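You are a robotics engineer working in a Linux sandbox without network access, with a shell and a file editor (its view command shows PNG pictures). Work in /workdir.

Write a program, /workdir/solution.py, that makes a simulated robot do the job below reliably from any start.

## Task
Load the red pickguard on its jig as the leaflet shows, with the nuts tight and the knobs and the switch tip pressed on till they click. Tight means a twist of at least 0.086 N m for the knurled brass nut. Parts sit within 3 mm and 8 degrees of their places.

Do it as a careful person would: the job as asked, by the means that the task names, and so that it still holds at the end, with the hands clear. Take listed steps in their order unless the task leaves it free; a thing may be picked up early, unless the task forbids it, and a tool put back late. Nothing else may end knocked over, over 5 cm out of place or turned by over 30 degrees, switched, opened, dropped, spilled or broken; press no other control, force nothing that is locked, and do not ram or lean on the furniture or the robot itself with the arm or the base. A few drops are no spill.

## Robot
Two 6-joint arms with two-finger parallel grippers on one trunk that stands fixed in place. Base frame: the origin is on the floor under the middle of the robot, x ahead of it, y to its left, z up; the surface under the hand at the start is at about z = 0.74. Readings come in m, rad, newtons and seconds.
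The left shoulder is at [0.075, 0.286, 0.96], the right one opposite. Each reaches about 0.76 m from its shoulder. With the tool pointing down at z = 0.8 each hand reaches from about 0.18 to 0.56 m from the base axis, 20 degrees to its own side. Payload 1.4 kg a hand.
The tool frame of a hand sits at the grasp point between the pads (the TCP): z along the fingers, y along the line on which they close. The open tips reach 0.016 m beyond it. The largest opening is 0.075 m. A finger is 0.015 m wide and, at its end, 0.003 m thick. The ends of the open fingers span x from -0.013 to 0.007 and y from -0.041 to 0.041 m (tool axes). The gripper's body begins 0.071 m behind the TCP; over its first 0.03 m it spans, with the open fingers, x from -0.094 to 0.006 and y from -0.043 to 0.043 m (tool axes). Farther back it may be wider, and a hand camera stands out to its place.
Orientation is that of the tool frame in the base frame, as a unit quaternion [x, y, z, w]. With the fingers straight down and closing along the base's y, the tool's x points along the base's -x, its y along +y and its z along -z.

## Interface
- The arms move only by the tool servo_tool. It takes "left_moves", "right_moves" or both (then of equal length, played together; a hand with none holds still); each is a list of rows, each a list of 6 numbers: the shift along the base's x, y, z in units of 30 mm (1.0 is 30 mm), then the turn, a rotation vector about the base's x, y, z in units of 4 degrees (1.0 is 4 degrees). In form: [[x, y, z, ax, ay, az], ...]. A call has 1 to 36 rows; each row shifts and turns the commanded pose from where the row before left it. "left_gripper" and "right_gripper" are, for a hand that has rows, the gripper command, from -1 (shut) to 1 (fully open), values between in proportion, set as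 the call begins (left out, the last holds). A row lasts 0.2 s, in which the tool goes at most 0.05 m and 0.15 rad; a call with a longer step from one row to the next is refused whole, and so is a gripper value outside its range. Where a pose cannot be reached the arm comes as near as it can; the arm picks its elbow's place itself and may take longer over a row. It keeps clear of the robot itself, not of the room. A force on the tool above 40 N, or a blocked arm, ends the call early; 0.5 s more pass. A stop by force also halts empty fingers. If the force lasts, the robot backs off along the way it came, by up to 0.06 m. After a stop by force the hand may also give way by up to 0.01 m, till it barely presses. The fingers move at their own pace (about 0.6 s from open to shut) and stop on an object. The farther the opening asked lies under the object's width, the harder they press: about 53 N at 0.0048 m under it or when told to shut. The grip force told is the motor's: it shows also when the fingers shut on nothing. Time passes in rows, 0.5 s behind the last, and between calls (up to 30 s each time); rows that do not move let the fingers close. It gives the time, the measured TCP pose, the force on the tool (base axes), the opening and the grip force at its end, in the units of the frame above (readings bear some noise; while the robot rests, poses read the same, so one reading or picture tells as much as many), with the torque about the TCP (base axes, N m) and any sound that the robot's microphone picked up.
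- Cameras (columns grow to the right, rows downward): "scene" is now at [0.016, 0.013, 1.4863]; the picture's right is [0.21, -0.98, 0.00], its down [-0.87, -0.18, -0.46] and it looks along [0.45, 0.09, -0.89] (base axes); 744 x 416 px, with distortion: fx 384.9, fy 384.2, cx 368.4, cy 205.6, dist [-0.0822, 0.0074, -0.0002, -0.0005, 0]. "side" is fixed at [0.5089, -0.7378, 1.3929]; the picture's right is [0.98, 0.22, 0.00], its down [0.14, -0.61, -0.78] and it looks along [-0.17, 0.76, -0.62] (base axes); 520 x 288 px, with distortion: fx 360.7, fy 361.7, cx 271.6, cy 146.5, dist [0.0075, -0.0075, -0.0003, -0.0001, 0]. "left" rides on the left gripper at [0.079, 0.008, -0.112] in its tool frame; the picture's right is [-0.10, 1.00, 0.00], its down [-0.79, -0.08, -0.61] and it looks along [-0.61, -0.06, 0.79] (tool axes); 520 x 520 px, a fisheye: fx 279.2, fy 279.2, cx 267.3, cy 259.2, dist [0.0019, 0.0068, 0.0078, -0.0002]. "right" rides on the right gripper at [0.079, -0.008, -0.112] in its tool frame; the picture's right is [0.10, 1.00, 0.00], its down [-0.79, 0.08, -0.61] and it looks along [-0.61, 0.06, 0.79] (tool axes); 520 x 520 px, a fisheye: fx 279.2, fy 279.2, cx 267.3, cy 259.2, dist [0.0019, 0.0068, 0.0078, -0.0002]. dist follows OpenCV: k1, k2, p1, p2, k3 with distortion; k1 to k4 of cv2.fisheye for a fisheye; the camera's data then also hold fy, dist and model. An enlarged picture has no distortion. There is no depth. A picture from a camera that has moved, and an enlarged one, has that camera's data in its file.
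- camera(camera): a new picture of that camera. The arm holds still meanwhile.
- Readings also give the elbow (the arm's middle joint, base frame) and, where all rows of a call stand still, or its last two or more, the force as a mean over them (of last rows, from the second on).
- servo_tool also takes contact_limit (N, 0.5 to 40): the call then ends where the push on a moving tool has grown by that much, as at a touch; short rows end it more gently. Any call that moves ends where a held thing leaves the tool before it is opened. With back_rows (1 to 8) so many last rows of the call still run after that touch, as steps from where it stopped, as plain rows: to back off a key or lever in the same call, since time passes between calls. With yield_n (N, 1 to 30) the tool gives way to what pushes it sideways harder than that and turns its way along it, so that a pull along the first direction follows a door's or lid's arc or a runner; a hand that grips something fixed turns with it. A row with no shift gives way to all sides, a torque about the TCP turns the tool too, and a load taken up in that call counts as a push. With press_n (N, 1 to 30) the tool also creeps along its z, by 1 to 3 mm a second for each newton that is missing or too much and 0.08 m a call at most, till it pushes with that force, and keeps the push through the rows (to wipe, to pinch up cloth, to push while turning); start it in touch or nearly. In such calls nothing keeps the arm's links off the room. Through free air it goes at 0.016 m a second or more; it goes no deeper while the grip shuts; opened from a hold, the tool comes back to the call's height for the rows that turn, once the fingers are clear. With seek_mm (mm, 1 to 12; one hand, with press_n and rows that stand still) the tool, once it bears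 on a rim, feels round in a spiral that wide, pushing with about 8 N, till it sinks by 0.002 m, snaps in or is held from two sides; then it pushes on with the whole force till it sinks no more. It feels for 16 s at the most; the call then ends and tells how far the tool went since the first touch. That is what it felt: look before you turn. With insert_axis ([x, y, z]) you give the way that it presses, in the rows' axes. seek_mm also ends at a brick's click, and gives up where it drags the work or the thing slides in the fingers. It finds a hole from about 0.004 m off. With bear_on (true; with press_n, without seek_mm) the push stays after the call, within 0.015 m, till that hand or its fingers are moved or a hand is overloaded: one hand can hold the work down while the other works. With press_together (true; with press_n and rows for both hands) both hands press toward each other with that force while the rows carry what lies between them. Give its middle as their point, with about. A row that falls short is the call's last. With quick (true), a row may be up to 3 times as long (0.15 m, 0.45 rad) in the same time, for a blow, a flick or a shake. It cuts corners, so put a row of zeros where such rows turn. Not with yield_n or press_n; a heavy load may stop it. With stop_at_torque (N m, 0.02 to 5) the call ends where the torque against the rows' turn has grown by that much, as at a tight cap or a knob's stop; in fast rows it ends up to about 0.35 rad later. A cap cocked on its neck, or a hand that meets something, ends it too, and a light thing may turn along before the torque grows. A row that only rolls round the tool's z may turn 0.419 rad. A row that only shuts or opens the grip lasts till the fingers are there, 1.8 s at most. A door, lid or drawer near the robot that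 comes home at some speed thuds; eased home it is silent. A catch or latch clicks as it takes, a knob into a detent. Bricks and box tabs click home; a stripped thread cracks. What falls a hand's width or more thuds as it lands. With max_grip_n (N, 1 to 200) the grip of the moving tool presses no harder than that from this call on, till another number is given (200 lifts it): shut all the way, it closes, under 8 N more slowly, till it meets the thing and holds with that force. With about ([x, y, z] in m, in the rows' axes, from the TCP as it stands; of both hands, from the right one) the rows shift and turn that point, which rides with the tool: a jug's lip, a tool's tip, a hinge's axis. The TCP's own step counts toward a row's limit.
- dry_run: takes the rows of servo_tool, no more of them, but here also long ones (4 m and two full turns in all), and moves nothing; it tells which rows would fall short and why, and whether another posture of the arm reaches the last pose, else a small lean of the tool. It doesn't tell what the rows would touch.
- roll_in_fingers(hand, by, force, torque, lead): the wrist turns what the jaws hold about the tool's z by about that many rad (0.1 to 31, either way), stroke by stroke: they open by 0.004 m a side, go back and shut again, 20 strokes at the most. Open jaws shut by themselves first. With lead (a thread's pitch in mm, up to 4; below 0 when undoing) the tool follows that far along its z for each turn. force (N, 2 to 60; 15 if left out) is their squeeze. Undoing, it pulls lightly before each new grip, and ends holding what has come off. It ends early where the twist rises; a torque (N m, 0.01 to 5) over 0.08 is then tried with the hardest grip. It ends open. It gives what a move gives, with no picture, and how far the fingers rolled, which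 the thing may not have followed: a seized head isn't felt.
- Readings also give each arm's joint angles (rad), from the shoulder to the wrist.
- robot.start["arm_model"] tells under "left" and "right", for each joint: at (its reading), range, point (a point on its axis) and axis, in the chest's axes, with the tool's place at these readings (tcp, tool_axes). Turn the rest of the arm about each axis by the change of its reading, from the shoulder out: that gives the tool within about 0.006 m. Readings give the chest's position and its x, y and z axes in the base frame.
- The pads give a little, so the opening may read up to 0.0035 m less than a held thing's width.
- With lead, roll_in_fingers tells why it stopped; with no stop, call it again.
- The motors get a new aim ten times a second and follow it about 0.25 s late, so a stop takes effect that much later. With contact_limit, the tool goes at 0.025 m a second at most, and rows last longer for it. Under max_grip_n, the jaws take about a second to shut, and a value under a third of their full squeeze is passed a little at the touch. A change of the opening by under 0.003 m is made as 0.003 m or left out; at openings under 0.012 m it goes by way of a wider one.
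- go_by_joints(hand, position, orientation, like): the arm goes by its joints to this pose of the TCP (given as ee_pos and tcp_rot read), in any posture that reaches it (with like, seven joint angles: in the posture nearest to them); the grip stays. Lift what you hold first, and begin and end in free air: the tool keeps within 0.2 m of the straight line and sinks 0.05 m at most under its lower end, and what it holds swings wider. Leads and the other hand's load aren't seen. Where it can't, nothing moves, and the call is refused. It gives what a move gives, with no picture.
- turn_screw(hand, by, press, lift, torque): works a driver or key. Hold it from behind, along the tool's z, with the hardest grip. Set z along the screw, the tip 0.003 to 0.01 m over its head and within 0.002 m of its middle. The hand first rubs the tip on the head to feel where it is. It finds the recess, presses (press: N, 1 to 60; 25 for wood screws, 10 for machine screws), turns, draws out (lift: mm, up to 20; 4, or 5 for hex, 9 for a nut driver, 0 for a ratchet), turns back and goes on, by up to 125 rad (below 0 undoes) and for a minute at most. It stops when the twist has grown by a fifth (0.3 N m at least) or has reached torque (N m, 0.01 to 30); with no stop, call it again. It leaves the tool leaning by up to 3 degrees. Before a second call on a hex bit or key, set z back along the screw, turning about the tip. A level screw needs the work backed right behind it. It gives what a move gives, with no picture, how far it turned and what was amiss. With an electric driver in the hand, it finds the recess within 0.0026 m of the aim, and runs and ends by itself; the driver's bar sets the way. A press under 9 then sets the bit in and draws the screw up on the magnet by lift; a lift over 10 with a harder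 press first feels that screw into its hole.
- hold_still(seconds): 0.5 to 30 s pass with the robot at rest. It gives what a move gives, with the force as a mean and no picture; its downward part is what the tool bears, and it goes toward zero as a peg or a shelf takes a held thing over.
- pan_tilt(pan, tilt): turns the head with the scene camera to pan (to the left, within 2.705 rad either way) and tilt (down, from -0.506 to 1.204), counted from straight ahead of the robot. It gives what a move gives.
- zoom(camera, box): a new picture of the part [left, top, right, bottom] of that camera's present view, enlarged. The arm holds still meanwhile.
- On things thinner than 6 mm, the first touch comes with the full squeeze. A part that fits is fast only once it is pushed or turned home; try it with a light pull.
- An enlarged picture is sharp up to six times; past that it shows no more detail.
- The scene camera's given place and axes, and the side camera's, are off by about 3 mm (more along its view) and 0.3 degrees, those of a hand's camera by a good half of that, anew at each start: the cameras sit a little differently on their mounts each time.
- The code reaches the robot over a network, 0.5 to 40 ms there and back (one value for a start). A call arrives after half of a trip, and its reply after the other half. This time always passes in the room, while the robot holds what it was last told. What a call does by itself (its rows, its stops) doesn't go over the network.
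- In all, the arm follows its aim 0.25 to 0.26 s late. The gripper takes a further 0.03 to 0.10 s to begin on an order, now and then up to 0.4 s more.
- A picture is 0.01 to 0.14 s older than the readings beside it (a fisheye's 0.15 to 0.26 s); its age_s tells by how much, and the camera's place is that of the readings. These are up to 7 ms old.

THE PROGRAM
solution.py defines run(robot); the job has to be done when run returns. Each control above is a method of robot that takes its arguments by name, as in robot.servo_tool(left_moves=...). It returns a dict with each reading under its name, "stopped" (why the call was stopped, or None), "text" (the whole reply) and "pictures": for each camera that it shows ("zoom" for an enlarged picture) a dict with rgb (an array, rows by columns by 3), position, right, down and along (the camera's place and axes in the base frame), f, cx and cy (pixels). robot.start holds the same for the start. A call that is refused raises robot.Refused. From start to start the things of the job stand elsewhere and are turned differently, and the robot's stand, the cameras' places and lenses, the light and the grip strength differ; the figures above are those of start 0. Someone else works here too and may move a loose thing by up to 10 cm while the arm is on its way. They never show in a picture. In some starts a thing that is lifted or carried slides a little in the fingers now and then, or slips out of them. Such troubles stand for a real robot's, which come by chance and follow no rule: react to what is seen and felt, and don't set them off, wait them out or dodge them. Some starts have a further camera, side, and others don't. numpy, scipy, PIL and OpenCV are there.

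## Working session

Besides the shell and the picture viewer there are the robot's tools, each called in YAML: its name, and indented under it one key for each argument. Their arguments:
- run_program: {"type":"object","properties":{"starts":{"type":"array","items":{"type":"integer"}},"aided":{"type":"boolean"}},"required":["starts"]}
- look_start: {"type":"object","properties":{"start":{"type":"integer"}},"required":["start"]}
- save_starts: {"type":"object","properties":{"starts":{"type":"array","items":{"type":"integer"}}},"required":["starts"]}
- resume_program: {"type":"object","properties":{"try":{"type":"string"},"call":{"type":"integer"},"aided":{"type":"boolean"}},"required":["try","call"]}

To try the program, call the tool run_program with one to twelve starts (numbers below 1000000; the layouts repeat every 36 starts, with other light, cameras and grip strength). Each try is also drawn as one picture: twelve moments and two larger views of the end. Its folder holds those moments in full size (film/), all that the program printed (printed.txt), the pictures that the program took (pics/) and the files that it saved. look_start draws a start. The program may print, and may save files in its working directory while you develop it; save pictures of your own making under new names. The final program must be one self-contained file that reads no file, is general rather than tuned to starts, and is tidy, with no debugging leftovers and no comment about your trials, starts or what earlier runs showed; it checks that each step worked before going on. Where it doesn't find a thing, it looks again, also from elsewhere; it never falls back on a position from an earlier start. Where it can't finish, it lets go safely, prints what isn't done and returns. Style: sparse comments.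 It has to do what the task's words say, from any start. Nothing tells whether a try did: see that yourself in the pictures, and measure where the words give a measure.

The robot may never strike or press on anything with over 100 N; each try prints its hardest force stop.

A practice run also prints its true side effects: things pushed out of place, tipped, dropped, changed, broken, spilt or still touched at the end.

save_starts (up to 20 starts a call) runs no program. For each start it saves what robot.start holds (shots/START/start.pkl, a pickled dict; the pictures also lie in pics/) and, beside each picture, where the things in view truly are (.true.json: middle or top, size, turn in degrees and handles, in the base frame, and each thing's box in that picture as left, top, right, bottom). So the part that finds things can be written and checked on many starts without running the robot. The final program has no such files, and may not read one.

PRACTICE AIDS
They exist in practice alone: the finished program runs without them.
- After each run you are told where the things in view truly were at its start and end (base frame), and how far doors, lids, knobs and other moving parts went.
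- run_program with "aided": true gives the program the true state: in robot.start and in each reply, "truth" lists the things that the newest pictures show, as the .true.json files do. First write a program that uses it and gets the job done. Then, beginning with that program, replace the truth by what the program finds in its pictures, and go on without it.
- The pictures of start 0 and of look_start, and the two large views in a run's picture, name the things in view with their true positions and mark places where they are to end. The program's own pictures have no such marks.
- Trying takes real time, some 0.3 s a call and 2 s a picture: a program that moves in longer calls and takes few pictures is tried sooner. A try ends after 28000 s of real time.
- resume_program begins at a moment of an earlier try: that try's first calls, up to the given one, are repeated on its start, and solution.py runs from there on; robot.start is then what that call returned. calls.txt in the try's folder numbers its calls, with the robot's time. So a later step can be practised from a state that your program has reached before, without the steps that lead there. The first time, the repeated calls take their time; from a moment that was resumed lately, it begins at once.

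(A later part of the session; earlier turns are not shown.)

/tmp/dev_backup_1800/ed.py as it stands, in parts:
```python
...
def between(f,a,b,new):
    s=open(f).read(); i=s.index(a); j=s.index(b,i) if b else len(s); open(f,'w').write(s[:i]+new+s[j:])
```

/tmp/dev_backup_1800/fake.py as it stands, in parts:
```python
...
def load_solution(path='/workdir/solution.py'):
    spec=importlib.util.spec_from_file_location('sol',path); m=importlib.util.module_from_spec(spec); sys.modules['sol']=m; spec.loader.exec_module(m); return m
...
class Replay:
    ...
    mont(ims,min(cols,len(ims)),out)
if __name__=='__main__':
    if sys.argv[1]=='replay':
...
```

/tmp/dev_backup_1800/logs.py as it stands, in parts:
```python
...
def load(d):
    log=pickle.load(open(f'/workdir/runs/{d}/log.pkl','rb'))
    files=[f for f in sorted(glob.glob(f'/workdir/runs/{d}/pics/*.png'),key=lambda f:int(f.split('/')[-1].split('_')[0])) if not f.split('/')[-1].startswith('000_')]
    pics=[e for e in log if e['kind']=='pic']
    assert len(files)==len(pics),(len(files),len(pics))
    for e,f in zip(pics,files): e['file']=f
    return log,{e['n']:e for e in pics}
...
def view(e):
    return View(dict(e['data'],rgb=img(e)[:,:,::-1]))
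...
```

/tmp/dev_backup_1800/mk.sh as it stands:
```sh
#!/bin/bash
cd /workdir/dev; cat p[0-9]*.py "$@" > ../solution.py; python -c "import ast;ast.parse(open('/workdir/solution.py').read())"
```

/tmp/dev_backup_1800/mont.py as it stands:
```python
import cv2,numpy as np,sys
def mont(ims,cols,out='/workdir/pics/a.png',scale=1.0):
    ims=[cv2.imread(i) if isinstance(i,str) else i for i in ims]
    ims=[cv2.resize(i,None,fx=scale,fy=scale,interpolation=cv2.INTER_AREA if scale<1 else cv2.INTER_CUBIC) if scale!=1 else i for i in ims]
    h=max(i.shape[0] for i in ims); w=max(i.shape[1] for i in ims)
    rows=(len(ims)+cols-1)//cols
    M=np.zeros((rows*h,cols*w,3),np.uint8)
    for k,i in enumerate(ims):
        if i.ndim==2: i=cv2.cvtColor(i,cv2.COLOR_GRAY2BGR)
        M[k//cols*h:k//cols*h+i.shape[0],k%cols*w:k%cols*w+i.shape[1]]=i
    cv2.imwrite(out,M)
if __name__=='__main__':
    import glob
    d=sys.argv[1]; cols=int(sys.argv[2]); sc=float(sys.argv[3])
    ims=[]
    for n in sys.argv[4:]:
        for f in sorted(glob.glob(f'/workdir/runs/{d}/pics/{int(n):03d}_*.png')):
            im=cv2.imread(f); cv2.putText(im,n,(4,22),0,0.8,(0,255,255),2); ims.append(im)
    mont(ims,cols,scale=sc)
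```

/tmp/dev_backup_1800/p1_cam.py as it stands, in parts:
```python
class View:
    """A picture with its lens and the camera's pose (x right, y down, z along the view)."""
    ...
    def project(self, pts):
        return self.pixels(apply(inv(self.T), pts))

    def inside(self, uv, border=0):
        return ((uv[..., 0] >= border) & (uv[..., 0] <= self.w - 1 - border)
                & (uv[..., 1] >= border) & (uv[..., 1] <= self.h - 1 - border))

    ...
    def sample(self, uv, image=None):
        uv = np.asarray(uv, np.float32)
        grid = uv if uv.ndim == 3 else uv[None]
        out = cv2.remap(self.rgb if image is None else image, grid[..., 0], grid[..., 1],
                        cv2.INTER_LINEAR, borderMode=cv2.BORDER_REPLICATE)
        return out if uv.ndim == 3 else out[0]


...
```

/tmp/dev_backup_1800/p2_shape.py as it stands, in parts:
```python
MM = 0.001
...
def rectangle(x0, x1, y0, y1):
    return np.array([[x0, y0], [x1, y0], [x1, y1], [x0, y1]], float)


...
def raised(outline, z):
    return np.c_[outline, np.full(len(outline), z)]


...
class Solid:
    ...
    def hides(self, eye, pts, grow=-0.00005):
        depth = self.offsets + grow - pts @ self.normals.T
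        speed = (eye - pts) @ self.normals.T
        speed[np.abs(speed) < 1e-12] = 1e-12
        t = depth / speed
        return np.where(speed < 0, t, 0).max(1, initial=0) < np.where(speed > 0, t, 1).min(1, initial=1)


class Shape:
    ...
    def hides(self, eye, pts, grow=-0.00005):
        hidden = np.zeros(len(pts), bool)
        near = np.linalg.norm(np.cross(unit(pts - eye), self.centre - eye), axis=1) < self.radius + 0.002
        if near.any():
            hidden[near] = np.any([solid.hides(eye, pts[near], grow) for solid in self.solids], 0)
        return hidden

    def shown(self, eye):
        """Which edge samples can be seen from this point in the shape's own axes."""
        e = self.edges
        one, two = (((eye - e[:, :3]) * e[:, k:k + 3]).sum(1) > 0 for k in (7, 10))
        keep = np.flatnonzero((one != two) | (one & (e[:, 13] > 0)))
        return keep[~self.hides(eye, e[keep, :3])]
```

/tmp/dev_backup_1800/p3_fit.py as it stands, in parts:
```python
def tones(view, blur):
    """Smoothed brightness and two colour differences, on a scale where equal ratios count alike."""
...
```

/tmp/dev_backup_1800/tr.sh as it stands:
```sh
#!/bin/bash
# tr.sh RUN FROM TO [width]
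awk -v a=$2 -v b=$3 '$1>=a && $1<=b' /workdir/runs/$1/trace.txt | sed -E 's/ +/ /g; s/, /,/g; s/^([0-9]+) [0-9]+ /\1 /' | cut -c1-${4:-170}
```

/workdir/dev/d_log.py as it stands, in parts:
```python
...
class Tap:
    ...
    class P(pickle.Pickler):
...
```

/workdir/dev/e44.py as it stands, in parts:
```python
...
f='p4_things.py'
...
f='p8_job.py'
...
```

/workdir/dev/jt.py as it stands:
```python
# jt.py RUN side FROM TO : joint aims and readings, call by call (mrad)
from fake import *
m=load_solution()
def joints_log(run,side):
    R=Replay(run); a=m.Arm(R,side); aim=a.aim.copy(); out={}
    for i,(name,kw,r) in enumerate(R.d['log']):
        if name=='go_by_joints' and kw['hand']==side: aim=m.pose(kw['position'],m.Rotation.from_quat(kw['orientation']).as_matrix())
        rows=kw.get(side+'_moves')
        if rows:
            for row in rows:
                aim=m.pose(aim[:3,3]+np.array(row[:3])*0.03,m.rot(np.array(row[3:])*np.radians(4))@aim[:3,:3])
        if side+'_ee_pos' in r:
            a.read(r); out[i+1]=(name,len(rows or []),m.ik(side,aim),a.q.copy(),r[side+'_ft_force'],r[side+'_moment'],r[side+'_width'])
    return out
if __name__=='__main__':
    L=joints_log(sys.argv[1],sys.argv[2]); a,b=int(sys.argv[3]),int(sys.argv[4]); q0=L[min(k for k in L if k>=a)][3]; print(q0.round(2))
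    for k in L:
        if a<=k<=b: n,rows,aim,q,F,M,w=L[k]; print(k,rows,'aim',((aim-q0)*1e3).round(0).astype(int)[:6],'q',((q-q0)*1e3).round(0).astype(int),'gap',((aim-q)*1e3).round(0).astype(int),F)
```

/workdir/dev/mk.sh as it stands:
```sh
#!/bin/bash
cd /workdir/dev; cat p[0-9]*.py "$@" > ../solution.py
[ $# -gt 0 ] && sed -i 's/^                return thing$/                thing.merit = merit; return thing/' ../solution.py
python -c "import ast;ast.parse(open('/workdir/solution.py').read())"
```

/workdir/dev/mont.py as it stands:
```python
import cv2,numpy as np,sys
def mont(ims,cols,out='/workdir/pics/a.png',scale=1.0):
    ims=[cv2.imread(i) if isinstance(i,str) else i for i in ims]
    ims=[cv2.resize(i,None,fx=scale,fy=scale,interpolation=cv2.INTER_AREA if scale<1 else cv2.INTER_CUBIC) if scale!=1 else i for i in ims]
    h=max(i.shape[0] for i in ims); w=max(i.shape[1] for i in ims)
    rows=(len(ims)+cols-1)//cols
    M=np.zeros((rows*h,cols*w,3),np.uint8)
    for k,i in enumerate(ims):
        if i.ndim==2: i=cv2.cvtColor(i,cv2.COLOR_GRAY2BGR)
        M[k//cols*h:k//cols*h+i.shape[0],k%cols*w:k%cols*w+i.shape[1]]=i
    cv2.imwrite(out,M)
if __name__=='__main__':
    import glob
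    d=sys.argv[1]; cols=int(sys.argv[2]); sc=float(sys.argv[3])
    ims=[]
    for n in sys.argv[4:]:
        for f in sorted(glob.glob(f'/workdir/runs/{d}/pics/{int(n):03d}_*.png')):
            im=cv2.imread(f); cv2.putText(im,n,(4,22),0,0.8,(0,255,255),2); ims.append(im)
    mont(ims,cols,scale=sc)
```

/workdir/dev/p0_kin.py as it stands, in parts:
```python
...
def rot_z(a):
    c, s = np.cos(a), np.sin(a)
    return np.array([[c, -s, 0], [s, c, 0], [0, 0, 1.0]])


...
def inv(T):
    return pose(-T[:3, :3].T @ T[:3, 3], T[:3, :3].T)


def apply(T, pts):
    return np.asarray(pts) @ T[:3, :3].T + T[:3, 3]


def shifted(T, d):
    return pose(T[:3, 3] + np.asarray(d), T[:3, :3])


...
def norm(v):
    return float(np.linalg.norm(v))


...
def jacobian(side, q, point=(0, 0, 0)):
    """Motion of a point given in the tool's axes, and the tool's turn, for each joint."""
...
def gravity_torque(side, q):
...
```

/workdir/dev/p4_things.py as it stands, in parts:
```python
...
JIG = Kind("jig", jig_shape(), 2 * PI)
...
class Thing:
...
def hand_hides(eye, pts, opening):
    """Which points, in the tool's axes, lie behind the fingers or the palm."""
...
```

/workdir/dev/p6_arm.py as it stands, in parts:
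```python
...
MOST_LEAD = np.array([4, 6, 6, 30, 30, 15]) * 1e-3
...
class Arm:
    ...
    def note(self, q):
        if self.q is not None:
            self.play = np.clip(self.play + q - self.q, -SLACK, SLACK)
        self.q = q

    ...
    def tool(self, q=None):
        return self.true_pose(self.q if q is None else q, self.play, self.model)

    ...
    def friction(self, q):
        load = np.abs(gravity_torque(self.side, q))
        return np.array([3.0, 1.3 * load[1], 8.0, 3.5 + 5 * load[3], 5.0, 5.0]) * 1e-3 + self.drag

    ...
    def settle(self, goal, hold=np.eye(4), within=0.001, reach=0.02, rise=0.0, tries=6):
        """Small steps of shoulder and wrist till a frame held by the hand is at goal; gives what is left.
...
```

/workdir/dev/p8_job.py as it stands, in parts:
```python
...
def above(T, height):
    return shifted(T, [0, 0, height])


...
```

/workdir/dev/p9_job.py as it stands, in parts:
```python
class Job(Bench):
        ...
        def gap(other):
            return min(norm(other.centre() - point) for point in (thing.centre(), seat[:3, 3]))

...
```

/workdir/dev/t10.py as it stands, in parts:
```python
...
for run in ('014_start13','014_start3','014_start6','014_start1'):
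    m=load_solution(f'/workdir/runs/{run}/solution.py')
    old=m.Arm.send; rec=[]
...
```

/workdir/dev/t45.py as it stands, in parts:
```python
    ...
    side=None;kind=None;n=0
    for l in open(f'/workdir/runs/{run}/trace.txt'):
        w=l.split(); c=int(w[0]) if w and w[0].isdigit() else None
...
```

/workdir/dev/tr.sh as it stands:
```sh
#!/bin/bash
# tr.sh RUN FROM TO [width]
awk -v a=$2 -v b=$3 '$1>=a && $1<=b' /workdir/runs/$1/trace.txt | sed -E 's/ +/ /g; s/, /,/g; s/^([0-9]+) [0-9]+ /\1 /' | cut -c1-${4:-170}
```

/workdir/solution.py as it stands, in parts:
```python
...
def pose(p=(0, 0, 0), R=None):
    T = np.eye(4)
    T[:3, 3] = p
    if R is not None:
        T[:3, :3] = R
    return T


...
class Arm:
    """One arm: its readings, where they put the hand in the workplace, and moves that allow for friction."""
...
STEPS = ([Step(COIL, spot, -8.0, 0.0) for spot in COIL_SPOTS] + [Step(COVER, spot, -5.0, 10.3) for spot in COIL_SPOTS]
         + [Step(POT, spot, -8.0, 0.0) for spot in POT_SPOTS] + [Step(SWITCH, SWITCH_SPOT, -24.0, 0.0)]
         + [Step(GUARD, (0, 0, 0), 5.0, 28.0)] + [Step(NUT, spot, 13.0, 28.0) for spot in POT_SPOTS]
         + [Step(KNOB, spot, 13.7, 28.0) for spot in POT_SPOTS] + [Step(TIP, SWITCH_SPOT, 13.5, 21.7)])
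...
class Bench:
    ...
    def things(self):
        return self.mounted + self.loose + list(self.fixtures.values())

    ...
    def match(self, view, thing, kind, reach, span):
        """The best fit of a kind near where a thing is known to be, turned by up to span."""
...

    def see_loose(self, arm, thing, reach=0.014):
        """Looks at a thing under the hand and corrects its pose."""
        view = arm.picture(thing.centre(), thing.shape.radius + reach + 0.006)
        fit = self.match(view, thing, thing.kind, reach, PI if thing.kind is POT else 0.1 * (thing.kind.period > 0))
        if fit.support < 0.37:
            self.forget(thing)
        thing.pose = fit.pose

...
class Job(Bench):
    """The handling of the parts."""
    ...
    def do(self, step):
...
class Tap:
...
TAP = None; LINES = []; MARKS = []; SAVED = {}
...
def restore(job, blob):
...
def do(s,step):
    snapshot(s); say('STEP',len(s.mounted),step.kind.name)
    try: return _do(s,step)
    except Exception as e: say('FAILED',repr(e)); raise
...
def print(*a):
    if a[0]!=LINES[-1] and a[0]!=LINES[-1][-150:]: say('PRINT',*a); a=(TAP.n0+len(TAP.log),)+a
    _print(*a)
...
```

```bash
cd /workdir/dev; cat > harvest.py <<'E'
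# harvest.py RUN kindname : replays the steps of that kind and pickles (picture, pose) pairs
from fake import *
import re,io,contextlib,os
run,name=sys.argv[1],sys.argv[2]
m=load_solution(f'/workdir/runs/{run}/solution.py'); R=Replay(run); out=[]
steps=[(int(l.split()[0]),int(l.split()[3])) for l in open(f'/workdir/runs/{run}/trace.txt') if re.match(r'\d+ \d+ STEP \d+ '+name+'$',l.strip())]
def keep(who,view,thing,job):
    out.append(dict(run=run,call=R.i,who=who,view={k:v for k,v in view.__dict__.items() if k not in('rgb','tones','maps','arm')},file=R.pic[max(k for k in R.pic if k<=R.i)],kind=thing.kind.name,pose=thing.pose.copy(),wood=view.arm.wood,
        others=[(t.kind.name,t.pose.copy()) for t in job.things() if t is not thing],seat=thing.seat))
last=[None]; _p=m.Arm.picture
def picture(s,*a): last[0]=_p(s,*a); return last[0]
m.Arm.picture=picture
for who in ('see_loose','inspect'):
    def w(who,f):
        def g(s,*a,**k):
            f(s,*a,**k); t=a[1] if who=='see_loose' else a[0]; keep(who,last[0],t,s)
        return g
    setattr(m.Job,who,w(who,getattr(m.Job,who)))
_h=m.Job.see_held
def h(s,view,wide=False):
    r=_h(s,view,wide); keep('held' if sys._getframe(1).f_code.co_name=='pick' else 'sight',view,s.load,s); return r
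m.Job.see_held=h
for call,i in steps:
    R.i=call; m.TAP=m.Tap(R); m.TAP.n0=call; m.LINES.append(''); job=m.Job(m.TAP); m.restore(job,R.d['saved'][call])
    try:
        with contextlib.redirect_stdout(io.StringIO()): job.do(m.STEPS[i-1])
    except (m.Failed,Diverged) as e: pass
os.makedirs('/workdir/harvest',exist_ok=True); pickle.dump(out,open(f'/workdir/harvest/{run}_{name.replace(" ","_")}.pkl','wb')); print(run,len(out),end='; ')
E
time (for s in 36 37 42 44 47 48 51 52 53; do echo 036_start$s; done | OMP_NUM_THREADS=1 xargs -P2 -I{} python harvest.py {} pot)
```

```text
036_start37 15; 036_start42 16; 036_start44 17; 036_start47 34; 036_start48 39; 036_start51 17; 036_start52 108; 036_start53 63; 036_start36 24; 
real	5m20.730s
user	8m36.857s
sys	0m4.721s
```

```bash
cd /workdir/dev; cat > hv.py <<'E'
from fake import *
from mont import mont
m=load_solution()
K={k.name:k for k in m.KINDS}
def entries(name):
    for f in sorted(glob.glob(f'/workdir/harvest/*_{name}.pkl')):
        for e in pickle.load(open(f,'rb')):
            if e['kind'] in K: yield e
def opened(e):
    v=m.View.__new__(m.View); v.__dict__.update(e['view']); v.rgb=cv2.imread(e['file'])[:,:,::-1]; v.call=None
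    return v,m.Thing(K[e['kind']],e['pose']),[m.Thing(K[k],T) for k,T in e['others']]
def rect(v,T,z,half=22,k=5):
    g=(np.mgrid[-half*k:half*k,-half*k:half*k]+0.5)/k*1e-3; pts=m.apply(T,np.c_[g[1].ravel(),-g[0].ravel(),np.full(g[0].size,z*1e-3)])
    uv=v.project(pts).reshape(2*half*k,2*half*k,2).astype(np.float32)
    return (255*(cv2.remap(np.ascontiguousarray(v.rgb[:,:,::-1]),uv[...,0],uv[...,1],cv2.INTER_LINEAR)/255.)**0.7).astype(np.uint8)
E
cat > t46.py <<'E'
from hv import *
ims=[]
for e in entries('pot'):
    if e['who'] in('held','inspect') and e['kind']=='pot':
        v,t,o=opened(e); im=rect(v,t.pose,10.6,22,4); c=88
        cv2.rectangle(im,(c+24,int(c-9.4*4)),(int(c+18.4*4),int(c+9.4*4)),(0,255,0),1); cv2.putText(im,'%s %d'%(e['run'][-2:],e['call']),(2,12),0,0.45,(0,255,255),1); ims.append(im)
print(len(ims)); mont(ims[:45],9,'/workdir/pics/a.png')
E
python t46.py
```

```text
53
```

View /workdir/pics/a.png

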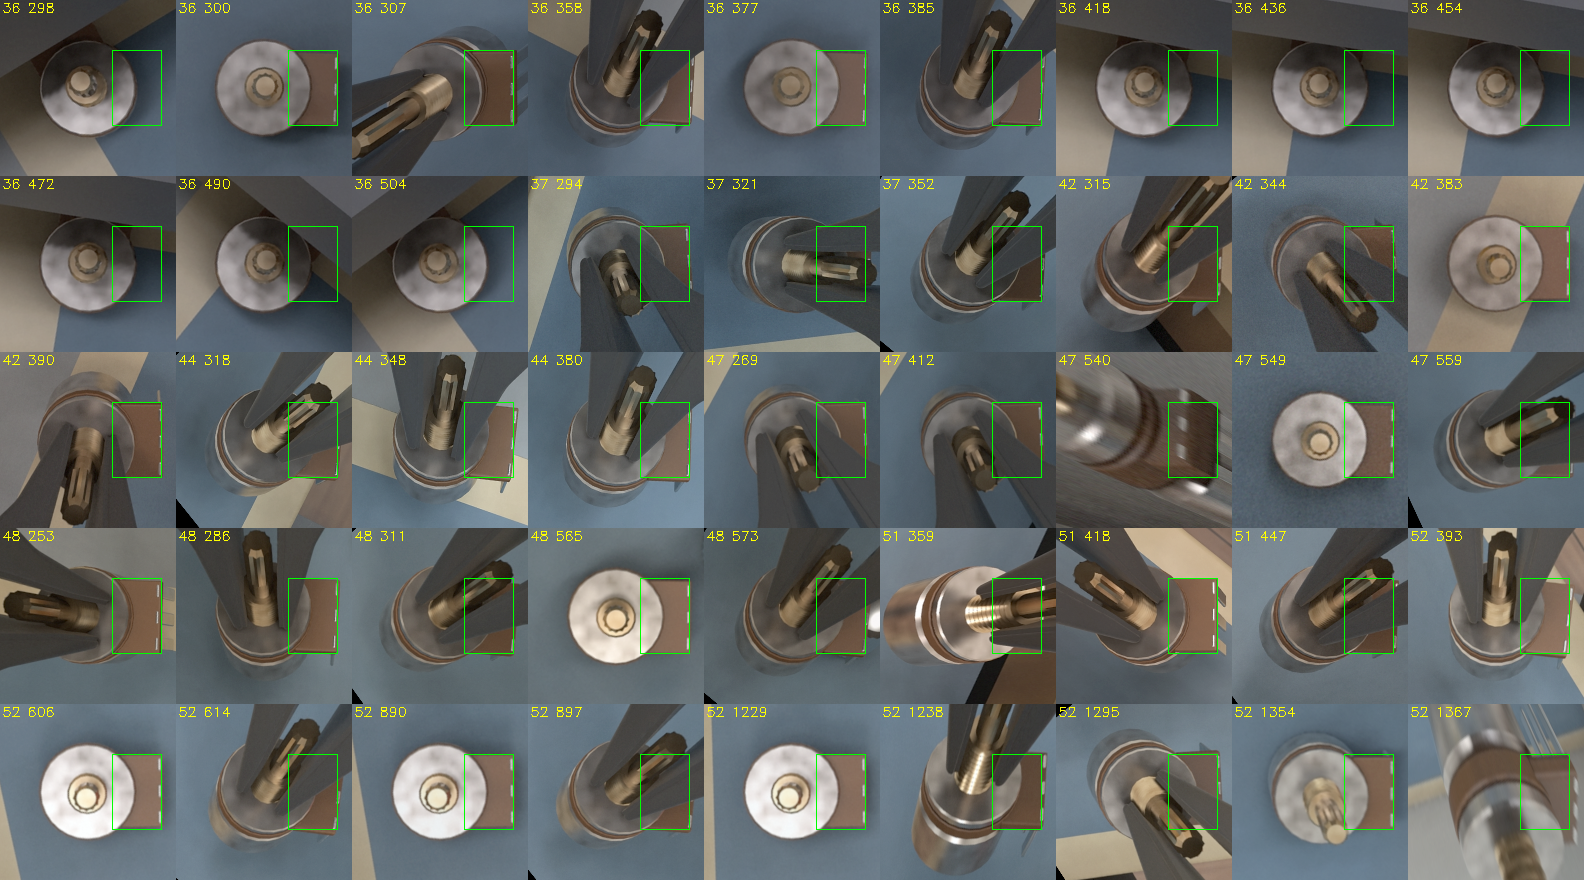

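```bash
cd /workdir/dev; cat > t47.py <<'E'
from hv import *
np.set_printoptions(precision=2,suppress=True,linewidth=200)
rows=[]
for e in entries('pot'):
    if e['who'] in('held','inspect') and e['kind']=='pot' and not(e['run'][-2:]=='36' and e['call']>400):
        v,t,o=opened(e); g=np.mgrid[14:16.6:0.5,-6:6.1:1,10.6:11].reshape(3,-1).T*1e-3; P=m.apply(t.pose,g); eye=v.T[:3,3]
        b=m.inv(v.tool); hid=m.hand_hides(m.apply(b,eye),m.apply(b,P),v.width)|t.shape.hides(m.apply(m.inv(t.pose),eye),g+[0,0,1e-4])
        if (~hid).sum()>25:
            c=np.median(v.sample(v.project(P[~hid]),m.tones(v,0.7)),0); rows.append(c-e['wood']); print(e['run'][-2:],e['call'],c-e['wood'],end=' | ')
rows=np.array(rows); print('\n',np.median(rows,0),rows.std(0))
E
python t47.py
```

```text
36 298 [-0.79 -0.48  0.03] | 36 300 [-0.57  0.02  0.09] | 36 307 [-0.75  0.11  0.07] | 36 377 [-0.42 -0.03  0.09] | 42 383 [-0.41  0.    0.1 ] | 42 390 [-0.58  0.08  0.08] | 44 348 [-0.6   0.06  0.09] | 47 540 [-1.13 -0.02  0.09] | 47 549 [-0.57  0.01  0.09] | 48 253 [-0.53  0.06  0.09] | 48 286 [-0.55  0.02  0.1 ] | 48 565 [-0.36 -0.03  0.1 ] | 51 418 [-0.58  0.06  0.09] | 52 393 [-0.51  0.02  0.09] | 52 606 [-0.5  0.   0.1] | 52 890 [-0.57  0.    0.1 ] | 52 1229 [-0.54  0.    0.1 ] | 52 1238 [-0.95  0.06  0.08] | 52 1354 [-0.68  0.12  0.08] | 52 1367 [-0.7  -0.04  0.08] | 53 682 [-0.49  0.03  0.09] | 53 927 [-0.56  0.02  0.09] | 53 969 [-0.8   0.08  0.08] | 
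 [-0.57  0.02  0.09] [0.17 0.11 0.01]
```

```bash
cd /workdir/dev; python - <<'E'
from ed import *
between('p5_find.py','def visible_edges','def carried','''def out_of_view(view, pts, things):
    """Which points lie behind these things or the hand."""
    eye, hidden = view.T[:3, 3], np.zeros(len(pts), bool)
    for thing in things:
        back = inv(thing.pose)
        hidden |= thing.shape.hides(apply(back, eye), apply(back, pts), -0.0003 if thing.kind is JIG else -0.00005)
    if view.tool is not None:
        back = inv(view.tool)
        hidden |= hand_hides(apply(back, eye), apply(back, pts), view.width)
    return hidden


def visible_edges(view, thing, T, others):
    """The thing's edge samples at pose T that neither the other things nor the hand hide."""
    edges = thing.shape.edges[thing.shape.shown(apply(inv(T), view.T[:3, 3]))]
    edges = edges[view.inside(view.project(apply(T, edges[:, :3])), -30)]
    return edges[~out_of_view(view, apply(T, edges[:, :3]), [other for other in others if other is not thing])]


def board_turn(view, pot, things, wood, span):
    """How far a pot is turned about its shaft, by the brown of its board; a hidden board keeps its heading."""
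    grid = np.mgrid[-22:22:0.4, -22:22:0.4].reshape(2, -1).T
    grid = grid[np.abs(np.linalg.norm(grid, axis=1) - 17) < 4.5]
    pts = apply(pot.pose, raised(grid, 10.7) * MM)
    seen = ~out_of_view(view, pts, things) & view.inside(view.project(pts))
    miss = (view.sample(view.project(pts[seen]), tones(view, 0.7)) - wood - (-0.6, 0.04, 0.09)) / (0.45, 0.12, 0.04)
    brown, (x, y) = np.exp(-0.5 * (miss ** 2).sum(1)) - 0.35, grid[seen].T
    turns = np.arange(-span, span, 0.01)
    scores = [brown[(np.abs(x * c + y * s - 12) < 6.2) & (np.abs(y * c - x * s) < 9.1)].sum() for c, s in zip(np.cos(turns), np.sin(turns))]
    return turns[np.argmax(scores - 8 * np.abs(turns))]


''')
E
grep -n "def between" -A8 ed.py; ./mk.sh d_log.py d_spy.py d_main.py; cat > t46.py <<'E'
from hv import *
ims=[]
for e in entries('pot'):
    if e['who'] in sys.argv[1:] and e['kind']=='pot' and not(e['run'][-2:]=='36' and e['call']>420):
        v,t,o=opened(e); a=m.board_turn(v,t,o+[t],e['wood'],0.35 if e['who']=='held' else m.PI); im=rect(v,t.pose@m.pose(R=m.rot_z(a)) if 0 else t.pose@m.pose((0,0,0),m.rot_z(a)),10.6,22,4); c=88
        cv2.rectangle(im,(c+24,int(c-9.1*4)),(int(c+18.2*4),int(c+9.1*4)),(0,255,0),1); cv2.putText(im,'%s %d %.0f'%(e['run'][-2:],e['call'],np.degrees(a)),(2,12),0,0.45,(0,255,255),1); ims.append(im)
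print(len(ims)); mont(ims[:54],9,'/workdir/pics/a.png')
E
python t46.py held inspect
```

```text
3:def between(f,a,b,new):
4-    s=open(f).read(); i=s.index(a); j=s.index(b,i) if b else len(s); open(f,'w').write(s[:i]+new+s[j:])
48
```

View /workdir/pics/a.png

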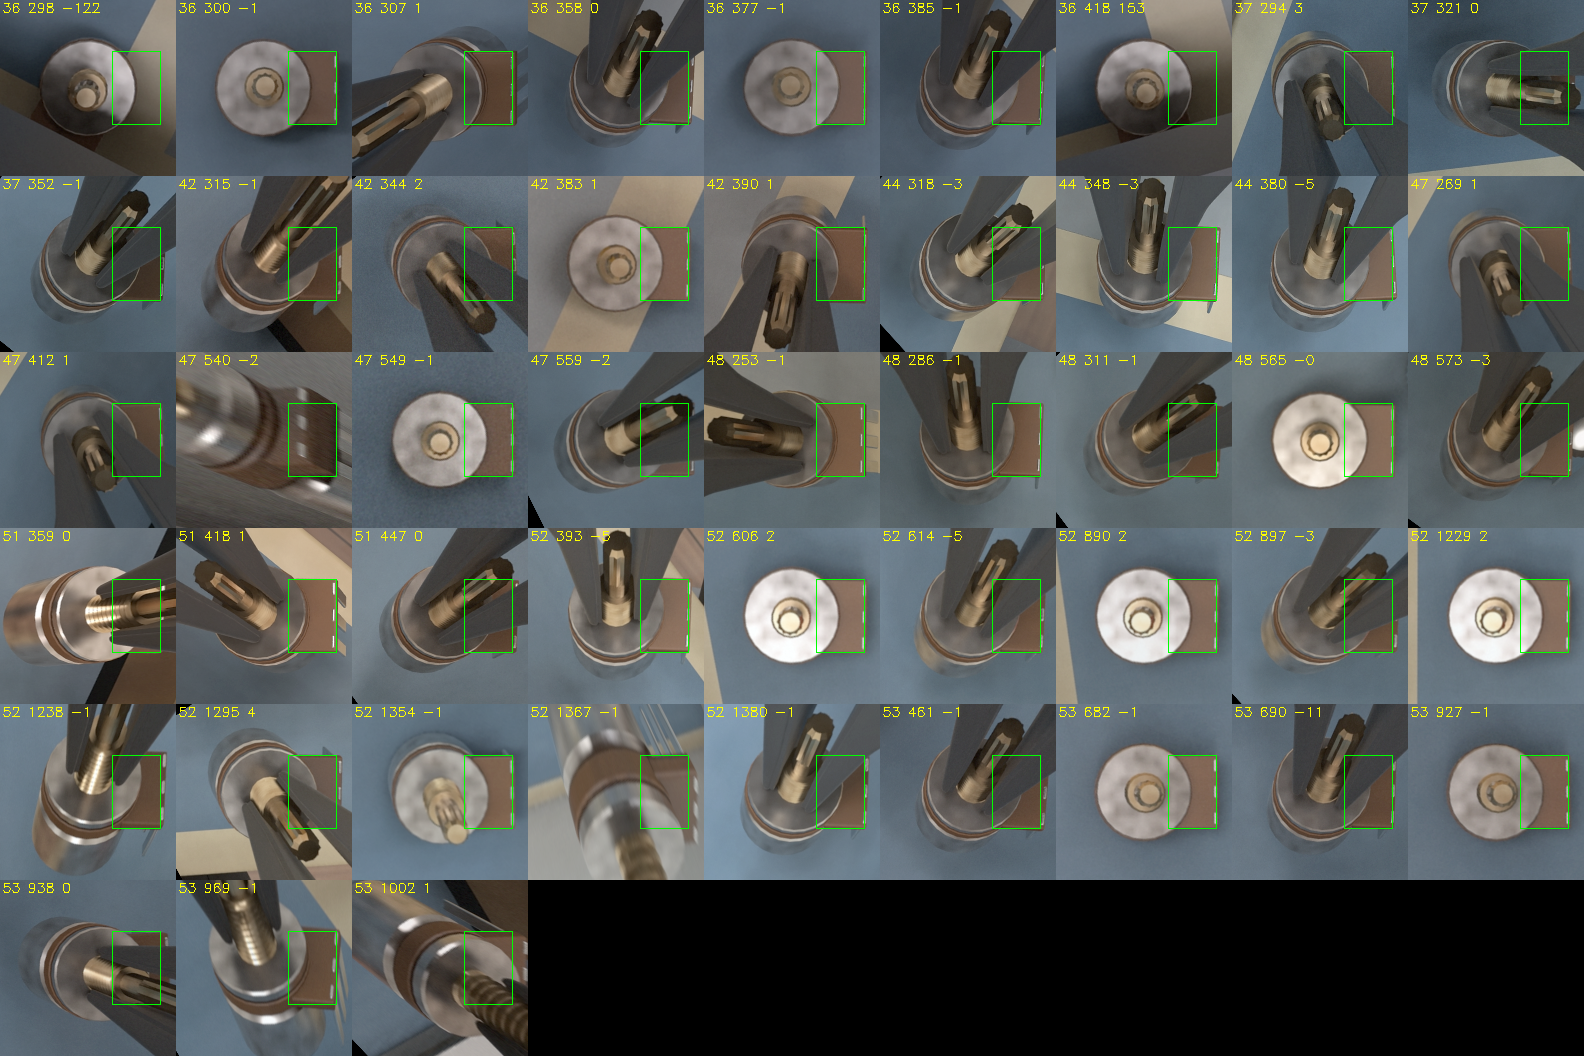

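```bash
cd /workdir/dev; ./tr.sh 036_start52 897 960 200 | grep -v "fit "; python jt.py 036_start52 left 904 928 | cut -c1-130
```

```text
899 move (1) [0.1,-0.1,0.9] [-0.1,-0.1,0.1]
900 sight (1) part-point [-0.9,1.4,9.8] 0.1
906 settle (6) err 1.8 at [-0.1,-0.1,4.1] [0.1,0.5,-0.2]
908 sight (2) part-point [-0.7,0.6,4.1] 0.0
916 settle (8) err 1.9 at [-0.9,0.7,1.8] [0.9,0.9,-0.3]
928 feel False -1.0,0.8,1.0 -1.0,0.8,1.2 -1.2,0.9,0.8 -1.2,0.9,0.8 -1.2,0.9,0.8 -1.1,0.9,0.8 -1.2,0.9,0.4 -1.1,0.9,0.8 -1.2,0.9,0.6 -1.2,0.9,0.6 -1.0,0.8,0.6 -1.0,0.9,0.6 [1.2,1.3,-0.3]
930 sight (2) part-point [-1.1,1.2,1.1] -0.0
931 move (1) [-1.3,1.7,-3.6] [0.6,0.6,0.1]
937 settle (6) err 2.4 at [-0.8,1.1,2.6] [0.4,0.4,0.1]
939 sight (2) part-point [-1.2,1.5,2.1] 0.2
947 settle (8) err 2.2 at [-1.0,1.3,1.3] [0.4,0.5,-0.2]
959 feel False -1.2,0.7,-0.2 -1.1,1.2,-0.3 -1.3,1.7,-1.0 -1.1,1.5,-1.1 -1.1,1.5,-1.1 -1.1,1.5,-1.1 -1.1,1.5,-1.3 -1.0,1.4,-1.3 -1.2,1.4,-1.4 -1.2,1.3,-1.4 -1.2,1.3,-1.4 -1.2,1.3,-1.4 [0.4,1.0,-0.1]
[-0.6  1.1  0.9  1.1 -0.  -0.2]
904 1 aim [ -1 -15  -5 -13   0   0] q [0 0 0 0 0 0] gap [ -1 -15  -5 -13   0   0] [-1.1, 0.6, -0.2]
905 1 aim [ -1  11  -5 -14   0   0] q [ 1  1  5 -6  0  0] gap [ -2  10 -10  -8   0   0] [1.4, 0.0, -0.3]
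906 1 aim [ -1  -4  -5 -17   0   0] q [ 1  2  1 -2  0  0] gap [ -2  -6  -5 -16   0   0] [-1.2, 1.4, -0.2]
907 1 aim [ -1  -4  -5 -17   0   0] q [ 1  2  1 -1  0  0] gap [ -2  -6  -6 -16   0   0] [-1.2, 1.0, -0.2]
909 1 aim [ -1  14  -5 -18   0   0] q [ 0  3  3 -4  1  0] gap [ -1  11  -8 -14  -1   0] [-0.1, 0.9, 0.4]
910 1 aim [ -1  15  -5 -21   0   0] q [-1  5  2 -4 -1  0] gap [  0  10  -6 -18   1   0] [0.2, -0.4, 0.7]
911 1 aim [ -1   0  -5 -22   0   0] q [ 1  6 -5  3 -1  0] gap [ -2  -6   1 -25   0   0] [-1.7, 1.0, -0.7]
912 1 aim [ -1  18  -5 -18   0   0] q [  0   4   8 -10   1   0] gap [ -1  13 -12  -8  -1   0] [-0.2, -0.1, 0.0]
913 1 aim [ -1 -17  -5 -25   0   0] q [  0   2   7 -10   0   0] gap [ -1 -19 -12 -15   0   1] [1.4, -0.7, -0.4]
914 1 aim [ -1  -3  -5 -26   0   0] q [ 0  3  7 -9  1  1] gap [ -1  -6 -12 -16  -1   0] [-1.6, 1.3, -0.3]
915 1 aim [ -1  -3  -5 -27   0   0] q [ 0  2  8 -9  1  0] gap [ -1  -5 -12 -18  -1   0] [-1.0, 0.2, -0.8]
916 1 aim [ -1  -3  -5 -29   0   0] q [ 1  2  7 -9  1  1] gap [ -2  -5 -12 -19  -1   0] [-1.0, 1.5, -0.7]
917 1 aim [ -1  22  -5 -31   0   0] q [ 1 13 -7  1  0  0] gap [ -2   9   2 -32  -1   0] [-2.7, 1.9, 0.0]
918 1 aim [ -1  31  -5 -22   0   0] q [ -1  18 -16   9   1   0] gap [  0  13  11 -31  -1   0] [-0.8, -0.6, 2.0]
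919 1 aim [ -1  35  -5 -18   0   0] q [  0  17 -13   7   1   0] gap [ -1  19   9 -25  -1   0] [1.8, -0.7, 4.9]
920 1 aim [ -1  36  -5 -24   0   0] q [  0  17 -14   7   1   0] gap [ -1  19   9 -30  -1   0] [-1.0, 1.2, 2.9]
921 1 aim [ -1  40  -5 -26   0   0] q [ -1  17 -14   7   1   0] gap [  0  23   9 -33  -1   0] [-1.7, 0.9, 4.2]
922 1 aim [ -1  40  -5 -29   0   0] q [  0  18 -14   7   1   1] gap [ -1  23   9 -36  -1   0] [-1.3, 1.0, 3.2]
923 1 aim [ -1  40  -5 -32   0   0] q [ 0 13 -5  0  1  0] gap [ -1  28   0 -32  -1   1] [0.2, -0.1, 5.8]
924 1 aim [ -1  34  -5 -25   0   0] q [  0  17 -14   7   1   0] gap [ -1  17   9 -32  -1   0] [-1.5, 1.5, 1.7]
925 1 aim [ -1  37  -5 -21   0   0] q [  1  16 -12   5   1   0] gap [ -2  22   7 -26  -1   0] [1.5, -1.4, 5.7]
926 1 aim [ -1  38  -5 -26   0   0] q [  0  17 -12   6   1   0] gap [ -1  21   7 -32  -1   1] [-1.4, 0.7, 4.4]
927 1 aim [ -1  39  -5 -29   0   0] q [  0  18 -13   6   1   0] gap [ -1  22   9 -35  -1   0] [-0.8, 0.4, 3.7]
928 1 aim [ -1  40  -5 -31   0   0] q [  2  20 -18   9   1   0] gap [ -3  20  13 -40  -1   0] [-3.2, 1.4, 4.4]
```

```bash
cd /workdir/dev; cat > t48.py <<'E'
from fake import *
m=load_solution()
np.set_printoptions(precision=1,suppress=True,linewidth=200)
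D=pickle.load(open('/tmp/L.pkl','rb'))
for run,side,L in D:
    P=[[[],[]] for _ in range(6)]
    for b in L:
        if b-1 in L and L[b][1]>=1 and L[b][3][2]>1.15 and abs(L[b][4][2])<3:
            dq=L[b][3]-L[b-1][3]; da=L[b][2]-L[b-1][3]; gap=L[b][2]-L[b][3]; load=np.abs(m.gravity_torque(side,L[b][3]))
            if np.abs(dq).max()<0.05:
              for j in range(6):
                if abs(dq[j])>0.0025: P[j][int(dq[j]>0)].append(gap[j]*1e3)
    if len(P[3][0])>8: print(run[-2:],side[0],' | '.join('%5.1f %5.1f (%d)'%(np.median(P[j][0]),np.median(P[j][1]),len(P[j][0])+len(P[j][1])) if min(map(len,P[j]))>2 else '     -     ' for j in (1,2,3,4,5)))
E
python t48.py
```

```text
36 l      -      |   7.5   4.6 (11) |  -8.7  -6.8 (29) |  -4.1   0.1 (8) |   6.2   8.8 (13)
36 r      -      |  -2.4  -4.7 (17) |  -0.5  -2.4 (36) |      -      |      -     
37 l -11.6  14.6 (127) |   5.6  -0.2 (93) |  -5.4  -5.6 (233) |  -4.0   1.6 (139) |  -2.1  -8.0 (56)
37 r -22.8   2.3 (38) |   9.1   8.8 (38) |   0.7  -3.9 (65) |  -1.2   2.8 (48) |  -7.7  -7.5 (16)
38 r      -      |  -5.0   0.3 (11) |  -9.3  -0.9 (28) |  -3.6  -0.5 (12) |      -     
42 l -11.2  13.4 (158) |   7.0  -0.4 (174) |  -4.5  -4.3 (331) |  -5.0   3.5 (150) |   1.1   3.1 (35)
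42 r -13.0   8.4 (95) |   4.9  -6.3 (99) |   1.5  -1.2 (175) |  -1.5   4.4 (146) | -16.1 -12.6 (76)
44 l  -9.5  13.6 (50) |  -3.2 -11.6 (35) |   1.6  -1.8 (73) |  -5.5   1.8 (46) |   3.3  -3.0 (22)
44 r -11.9   6.8 (76) |   6.0  -4.6 (92) |  -0.3  -3.0 (147) |  -3.6   3.2 (73) |  -3.8  -4.8 (30)
47 l   4.1  17.3 (237) |   1.6 -14.9 (189) |   3.0   4.8 (446) |  -5.1   2.6 (279) |   3.0  -0.1 (31)
47 r   3.0  12.6 (44) |   1.2  -4.9 (42) |   0.3   0.8 (89) |  -5.5   2.0 (66) |   6.8  10.9 (39)
48 l -11.8  15.9 (29) |  -3.8  -9.1 (18) |  -1.7  -1.1 (39) |  -7.9  -4.1 (36) |   0.1   1.5 (11)
48 r -10.3   8.6 (199) |   2.0  -5.3 (126) |   2.5  -0.9 (397) |  -5.2  -3.7 (306) |   4.6  -2.9 (83)
51 l -17.3  12.4 (18) | -11.3  -4.6 (17) |   0.1   4.8 (30) |  -4.2   3.7 (19) |   2.8   4.8 (9)
51 r      -      |  -3.4  -5.7 (10) |  -0.6   9.9 (24) |  -0.7   5.5 (15) |      -     
52 l -17.0   8.1 (49) |   5.6   3.4 (39) |  -5.4  -4.0 (78) |  -5.4  -0.3 (54) |   4.1   0.3 (24)
52 r   2.4  17.5 (79) |   4.3  -1.5 (46) |  -7.2  -5.5 (118) |   0.1   4.4 (106) |   2.4  -3.1 (32)
53 l  -8.1   8.8 (120) |   7.8   1.3 (119) |  -3.7  -3.4 (203) |  -6.4  -0.6 (119) |  -5.6  -2.1 (41)
53 r      -      |      -      |      -      |   4.5   5.2 (7) |      -     
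```

```bash
cd /workdir/dev; cat > t49.py <<'E'
# quasi-static stand-in for settle
from fake import *
m=load_solution(); R=Replay('036_start52'); rng=np.random.default_rng(0)
class Sim(m.Arm):
    def __init__(s,q,sig):
        m.Arm.__init__(s,R,'left'); s.q=q.copy(); s.rest=q.copy(); s.lost=False; s.sig=sig; s.n=0
        s.f=s.friction(q)*rng.uniform(0.6,1.5,6)*rng.uniform(0.8,1.3); s.b=rng.normal(0,1,6)*[2,4,4,6,3,5]*1e-3; s.el=[]
        s.q=q+s.b+rng.uniform(-1,1,6)*s.f; s.rest=s.q.copy()
    def send(s,aims,still=0,**o):
        for a in aims:
            J=m.jacobian('left',a); q0=s.q
            nz=np.linalg.solve(J,np.r_[rng.normal(0,s.sig,3),rng.normal(0,0.0007,3)]); t=a+s.b+nz
            s.note(np.clip(s.q,t-s.f,t+s.f)); s.n+=1; s.el.append(s.q[2]-q0[2])
        return True
def posture(q2):
    q1=1.5-0.55*q2+rng.uniform(-.1,.1); return np.array([0.3,q1,q2,np.clip(np.pi-q1-q2-rng.uniform(0,0.5),-1.4,1.4),rng.uniform(-.3,.3),rng.uniform(-1,1)])
def trial(q2,cls,within=0.0004,rise=0.002,tries=8,reach=0.0):
    q=posture(q2); a=cls(q,0.0006); hold=m.pose((0,0,0.02)); goal=m.above(a.tool(q)@hold,-rise)
    a.settle(goal,hold,0.0008,reach,rise*1.5); goal=m.shifted(goal,np.r_[rng.normal(0,0.0006,2),0])
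    e=a.settle(goal,hold,within,reach,rise,tries); return e*1e3,a.n,np.sqrt(np.mean(np.square(a.el or [0])))*1e3
def report(cls,N=250,**k):
    global rng
    for q2 in (0.65,0.9,1.2,1.7):
        rng=np.random.default_rng(1); r=np.array([trial(q2,cls,**k) for _ in range(N)]); print('  q2 %.2f err med %.2f p90 %.2f >0.8 %.2f steps %.1f el %.1f'%(q2,np.median(r[:,0]),np.percentile(r[:,0],90),(r[:,0]>0.8).mean(),r[:,1].mean(),np.sqrt((r[:,2]**2).mean())),end=';')
    print()
def variant(g,keep,fr):
    class V(Sim):
        def step(self,change,growth=0.0015):
            way,before=np.sign(change),self.q
            self.lead=np.where(self.lead*way>0,self.lead,keep*self.lead)
            self.send([np.where(way,self.q,self.rest)+change+way*fr*self.friction(self.q)+self.bias+self.lead])
            self.rest=np.where(way,self.q,self.rest)
            self.lead=np.clip(self.lead+g*np.abs(way)*np.clip(change-(self.q-before),-0.006,0.006),-m.MOST_LEAD,m.MOST_LEAD)
    return V
if __name__=='__main__':
    report(Sim)
    for p in ((0.4,0,0.85),(0.4,1,0.85),(0.4,1,0.5),(0.7,1,0.5),(0.25,1,0.6)):
        print(p); report(variant(*p))
E
time python t49.py
```

```text
Traceback (most recent call last):
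  File "/workdir/dev/t49.py", line 36, in <module>
    report(Sim)
    ~~~~~~^^^^^
  File "/workdir/dev/t49.py", line 24, in report
    rng=np.random.default_rng(1); r=np.array([trial(q2,cls,**k) for _ in range(N)]); print('  q2 %.2f err med %.2f p90 %.2f >0.8 %.2f steps %.1f el %.1f'%(q2,np.median(r[:,0]),np.percentile(r[:,0],90),(r[:,0]>0.8).mean(),r[:,1].mean(),np.sqrt((r[:,2]**2).mean())),end=';')
                                              ~~~~~^^^^^^^^^^^^
  File "/workdir/dev/t49.py", line 19, in trial
    a.settle(goal,hold,0.0008,reach,rise*1.5); goal=m.shifted(goal,np.r_[rng.normal(0,0.0006,2),0])
    ~~~~~~~~^^^^^^^^^^^^^^^^^^^^^^^^^^^^^^^^^
  File "/workdir/solution.py", line 2149, in g
    n = len(TAP.log); r = f(s, *a, **k); say('  ', name, '(%d)' % (len(TAP.log) - n), text(s, r, *a, **k)); return r
            ^^^^^^^
AttributeError: 'NoneType' object has no attribute 'log'

real	0m2.001s
user	0m1.822s
sys	0m0.137s
```

```bash
cd /workdir/dev; cat p[0-9]*.py > /tmp/clean.py; sed -i "s#m=load_solution(); R#m=load_solution('/tmp/clean.py'); R#" t49.py; time python t49.py
```

```text
  q2 0.65 err med 0.39 p90 2.07 >0.8 0.29 steps 11.0 el 8.0;  q2 0.90 err med 0.36 p90 1.19 >0.8 0.23 steps 10.6 el 3.4;  q2 1.20 err med 0.31 p90 0.88 >0.8 0.13 steps 9.9 el 1.7;  q2 1.70 err med 0.29 p90 0.77 >0.8 0.10 steps 9.5 el 0.9;
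(0.4, 0, 0.85)
  q2 0.65 err med 0.35 p90 1.75 >0.8 0.28 steps 10.6 el 7.7;  q2 0.90 err med 0.31 p90 1.03 >0.8 0.15 steps 9.9 el 3.5;  q2 1.20 err med 0.31 p90 0.76 >0.8 0.09 steps 9.0 el 1.6;  q2 1.70 err med 0.28 p90 0.59 >0.8 0.08 steps 8.0 el 0.9;
(0.4, 1, 0.85)
  q2 0.65 err med 0.33 p90 1.27 >0.8 0.20 steps 10.3 el 8.3;  q2 0.90 err med 0.26 p90 0.72 >0.8 0.07 steps 9.0 el 3.4;  q2 1.20 err med 0.26 p90 0.50 >0.8 0.03 steps 8.6 el 1.5;  q2 1.70 err med 0.25 p90 0.39 >0.8 0.02 steps 7.7 el 0.8;
(0.4, 1, 0.5)
  q2 0.65 err med 0.37 p90 1.51 >0.8 0.25 steps 11.4 el 8.2;  q2 0.90 err med 0.32 p90 0.83 >0.8 0.12 steps 10.9 el 3.6;  q2 1.20 err med 0.28 p90 0.61 >0.8 0.04 steps 10.9 el 1.6;  q2 1.70 err med 0.29 p90 0.51 >0.8 0.02 steps 9.2 el 0.8;
(0.7, 1, 0.5)
  q2 0.65 err med 0.32 p90 1.20 >0.8 0.19 steps 11.2 el 8.0;  q2 0.90 err med 0.32 p90 0.98 >0.8 0.12 steps 10.6 el 3.3;  q2 1.20 err med 0.28 p90 0.68 >0.8 0.07 steps 9.8 el 1.8;  q2 1.70 err med 0.24 p90 0.47 >0.8 0.03 steps 8.8 el 0.9;
(0.25, 1, 0.6)
  q2 0.65 err med 0.37 p90 1.60 >0.8 0.29 steps 11.4 el 8.7;  q2 0.90 err med 0.32 p90 0.77 >0.8 0.09 steps 11.2 el 3.5;  q2 1.20 err med 0.28 p90 0.68 >0.8 0.09 steps 10.4 el 1.6;  q2 1.70 err med 0.29 p90 0.49 >0.8 0.03 steps 10.0 el 0.8;
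real	1m25.714s
user	1m25.219s
sys	0m0.136s
```

```bash
cd /workdir/dev; cat > t50.py <<'E'
import pickle,numpy as np
np.set_printoptions(precision=2,suppress=True,linewidth=200)
D=pickle.load(open('/tmp/L.pkl','rb')); A=[];B=[]
for run,side,L in D:
    for b in L:
        if all(b-i in L and L[b-i][1]==1 for i in range(3)) and np.abs(L[b][2]-L[b-1][2]).max()<1e-6 and abs(L[b][6]-L[b-1][6])<0.0005:
            row=(L[b][3][2],*(L[b][3]-L[b-1][3])*1e3,(L[b-1][3]-L[b-2][3])[2]*1e3)
            (A if np.abs(L[b-1][2]-L[b-2][2]).max()>1e-6 else B).append(row)
for nm,X in (('after move',np.array(A)),('after zero',np.array(B))):
  for lo,hi in ((0.5,0.8),(0.8,1.0),(1.0,1.3),(1.3,2.5)):
    s=(X[:,0]>lo)&(X[:,0]<hi)
    if s.sum()>3: print(nm,lo,s.sum(),'rms',np.sqrt((X[s,1:7]**2).mean(0)),'prev el %.1f corr %.2f'%(X[s,7].std(),np.corrcoef(X[s,3],X[s,7])[0,1]))
E
python t50.py
```

```text
after move 0.5 53 rms [0.72 0.46 1.26 0.7  0.57 0.53] prev el 9.6 corr -0.36
after move 0.8 160 rms [0.64 0.47 0.97 0.83 0.42 0.45] prev el 4.4 corr 0.16
after move 1.0 192 rms [0.6  0.38 0.61 1.12 0.56 0.37] prev el 3.3 corr 0.07
after move 1.3 369 rms [0.58 0.3  0.33 0.53 0.49 0.42] prev el 2.0 corr 0.03
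after zero 0.5 5 rms [0.13 0.11 0.22 0.43 0.17 2.25] prev el 0.6 corr -0.18
after zero 0.8 22 rms [0.24 0.7  1.17 0.86 0.5  1.33] prev el 0.1 corr 0.08
after zero 1.0 30 rms [0.21 0.15 0.17 0.15 0.5  0.86] prev el 0.1 corr 0.26
after zero 1.3 37 rms [0.16 0.18 0.3  0.31 0.33 1.87] prev el 0.5 corr -0.06
```

```bash
cd /workdir/dev; cat > t51.py <<'E'
import t49
from t49 import *
def variant(g,cl,fr,ml,dead=1.0):
    class V(Sim):
        def __init__(s,q,sig): Sim.__init__(s,q,0.00075)
        def step(self,change,growth=0.0015):
            way,before=np.sign(change),self.q
            self.send([np.where(way,self.q,self.rest)+change+way*fr*self.friction(self.q)+self.bias+self.lead])
            self.rest=np.where(way,self.q,self.rest)
            M=m.MOST_LEAD.copy(); M[1]=ml
            self.lead=np.clip(self.lead+g*np.abs(way)*np.clip(change-(self.q-before),-cl,cl),-M,M)
    return V
def rep(cls):
    out=[]
    for q2 in (0.85,1.1,1.5):
        t49.rng=np.random.default_rng(1); r=np.array([trial(q2,cls) for _ in range(300)]); out.append('med %.2f >0.8 %.2f n %.1f'%(np.median(r[:,0]),(r[:,0]>0.8).mean(),r[:,1].mean()))
    return ' | '.join(out)
P=[(0.4,0.006,0.85,0.006),(0.4,0.006,0.85,0.012),(0.6,0.004,0.85,0.012),(0.4,0.012,0.85,0.012),(0.4,0.006,1.0,0.012),(0.25,0.012,1.0,0.012),(0.6,0.008,0.7,0.012),(0.4,0.006,1.15,0.012)]
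for p in P[int(sys.argv[1])::2]: print(p,rep(variant(*p)),flush=True)
E
OMP_NUM_THREADS=1 python t51.py 0 & OMP_NUM_THREADS=1 python t51.py 1; wait
```

```text
(0.4, 0.006, 0.85, 0.012) med 0.32 >0.8 0.14 n 9.6 | med 0.27 >0.8 0.07 n 8.6 | med 0.26 >0.8 0.02 n 7.7
(0.4, 0.006, 0.85, 0.006) med 0.33 >0.8 0.17 n 10.1 | med 0.26 >0.8 0.06 n 8.8 | med 0.27 >0.8 0.05 n 8.2
(0.4, 0.012, 0.85, 0.012) med 0.31 >0.8 0.14 n 9.2 | med 0.25 >0.8 0.07 n 8.5 | med 0.26 >0.8 0.03 n 7.9
(0.6, 0.004, 0.85, 0.012) med 0.29 >0.8 0.12 n 9.8 | med 0.25 >0.8 0.07 n 8.8 | med 0.26 >0.8 0.06 n 8.0
(0.25, 0.012, 1.0, 0.012) med 0.29 >0.8 0.16 n 9.8 | med 0.27 >0.8 0.09 n 8.8 | med 0.28 >0.8 0.04 n 8.0
(0.4, 0.006, 1.0, 0.012) med 0.27 >0.8 0.09 n 9.1 | med 0.29 >0.8 0.10 n 8.5 | med 0.24 >0.8 0.05 n 7.9
(0.4, 0.006, 1.15, 0.012) med 0.28 >0.8 0.17 n 9.3 | med 0.26 >0.8 0.11 n 8.6 | med 0.26 >0.8 0.05 n 7.6
(0.6, 0.008, 0.7, 0.012) med 0.31 >0.8 0.14 n 9.6 | med 0.27 >0.8 0.07 n 8.5 | med 0.24 >0.8 0.05 n 7.9
```

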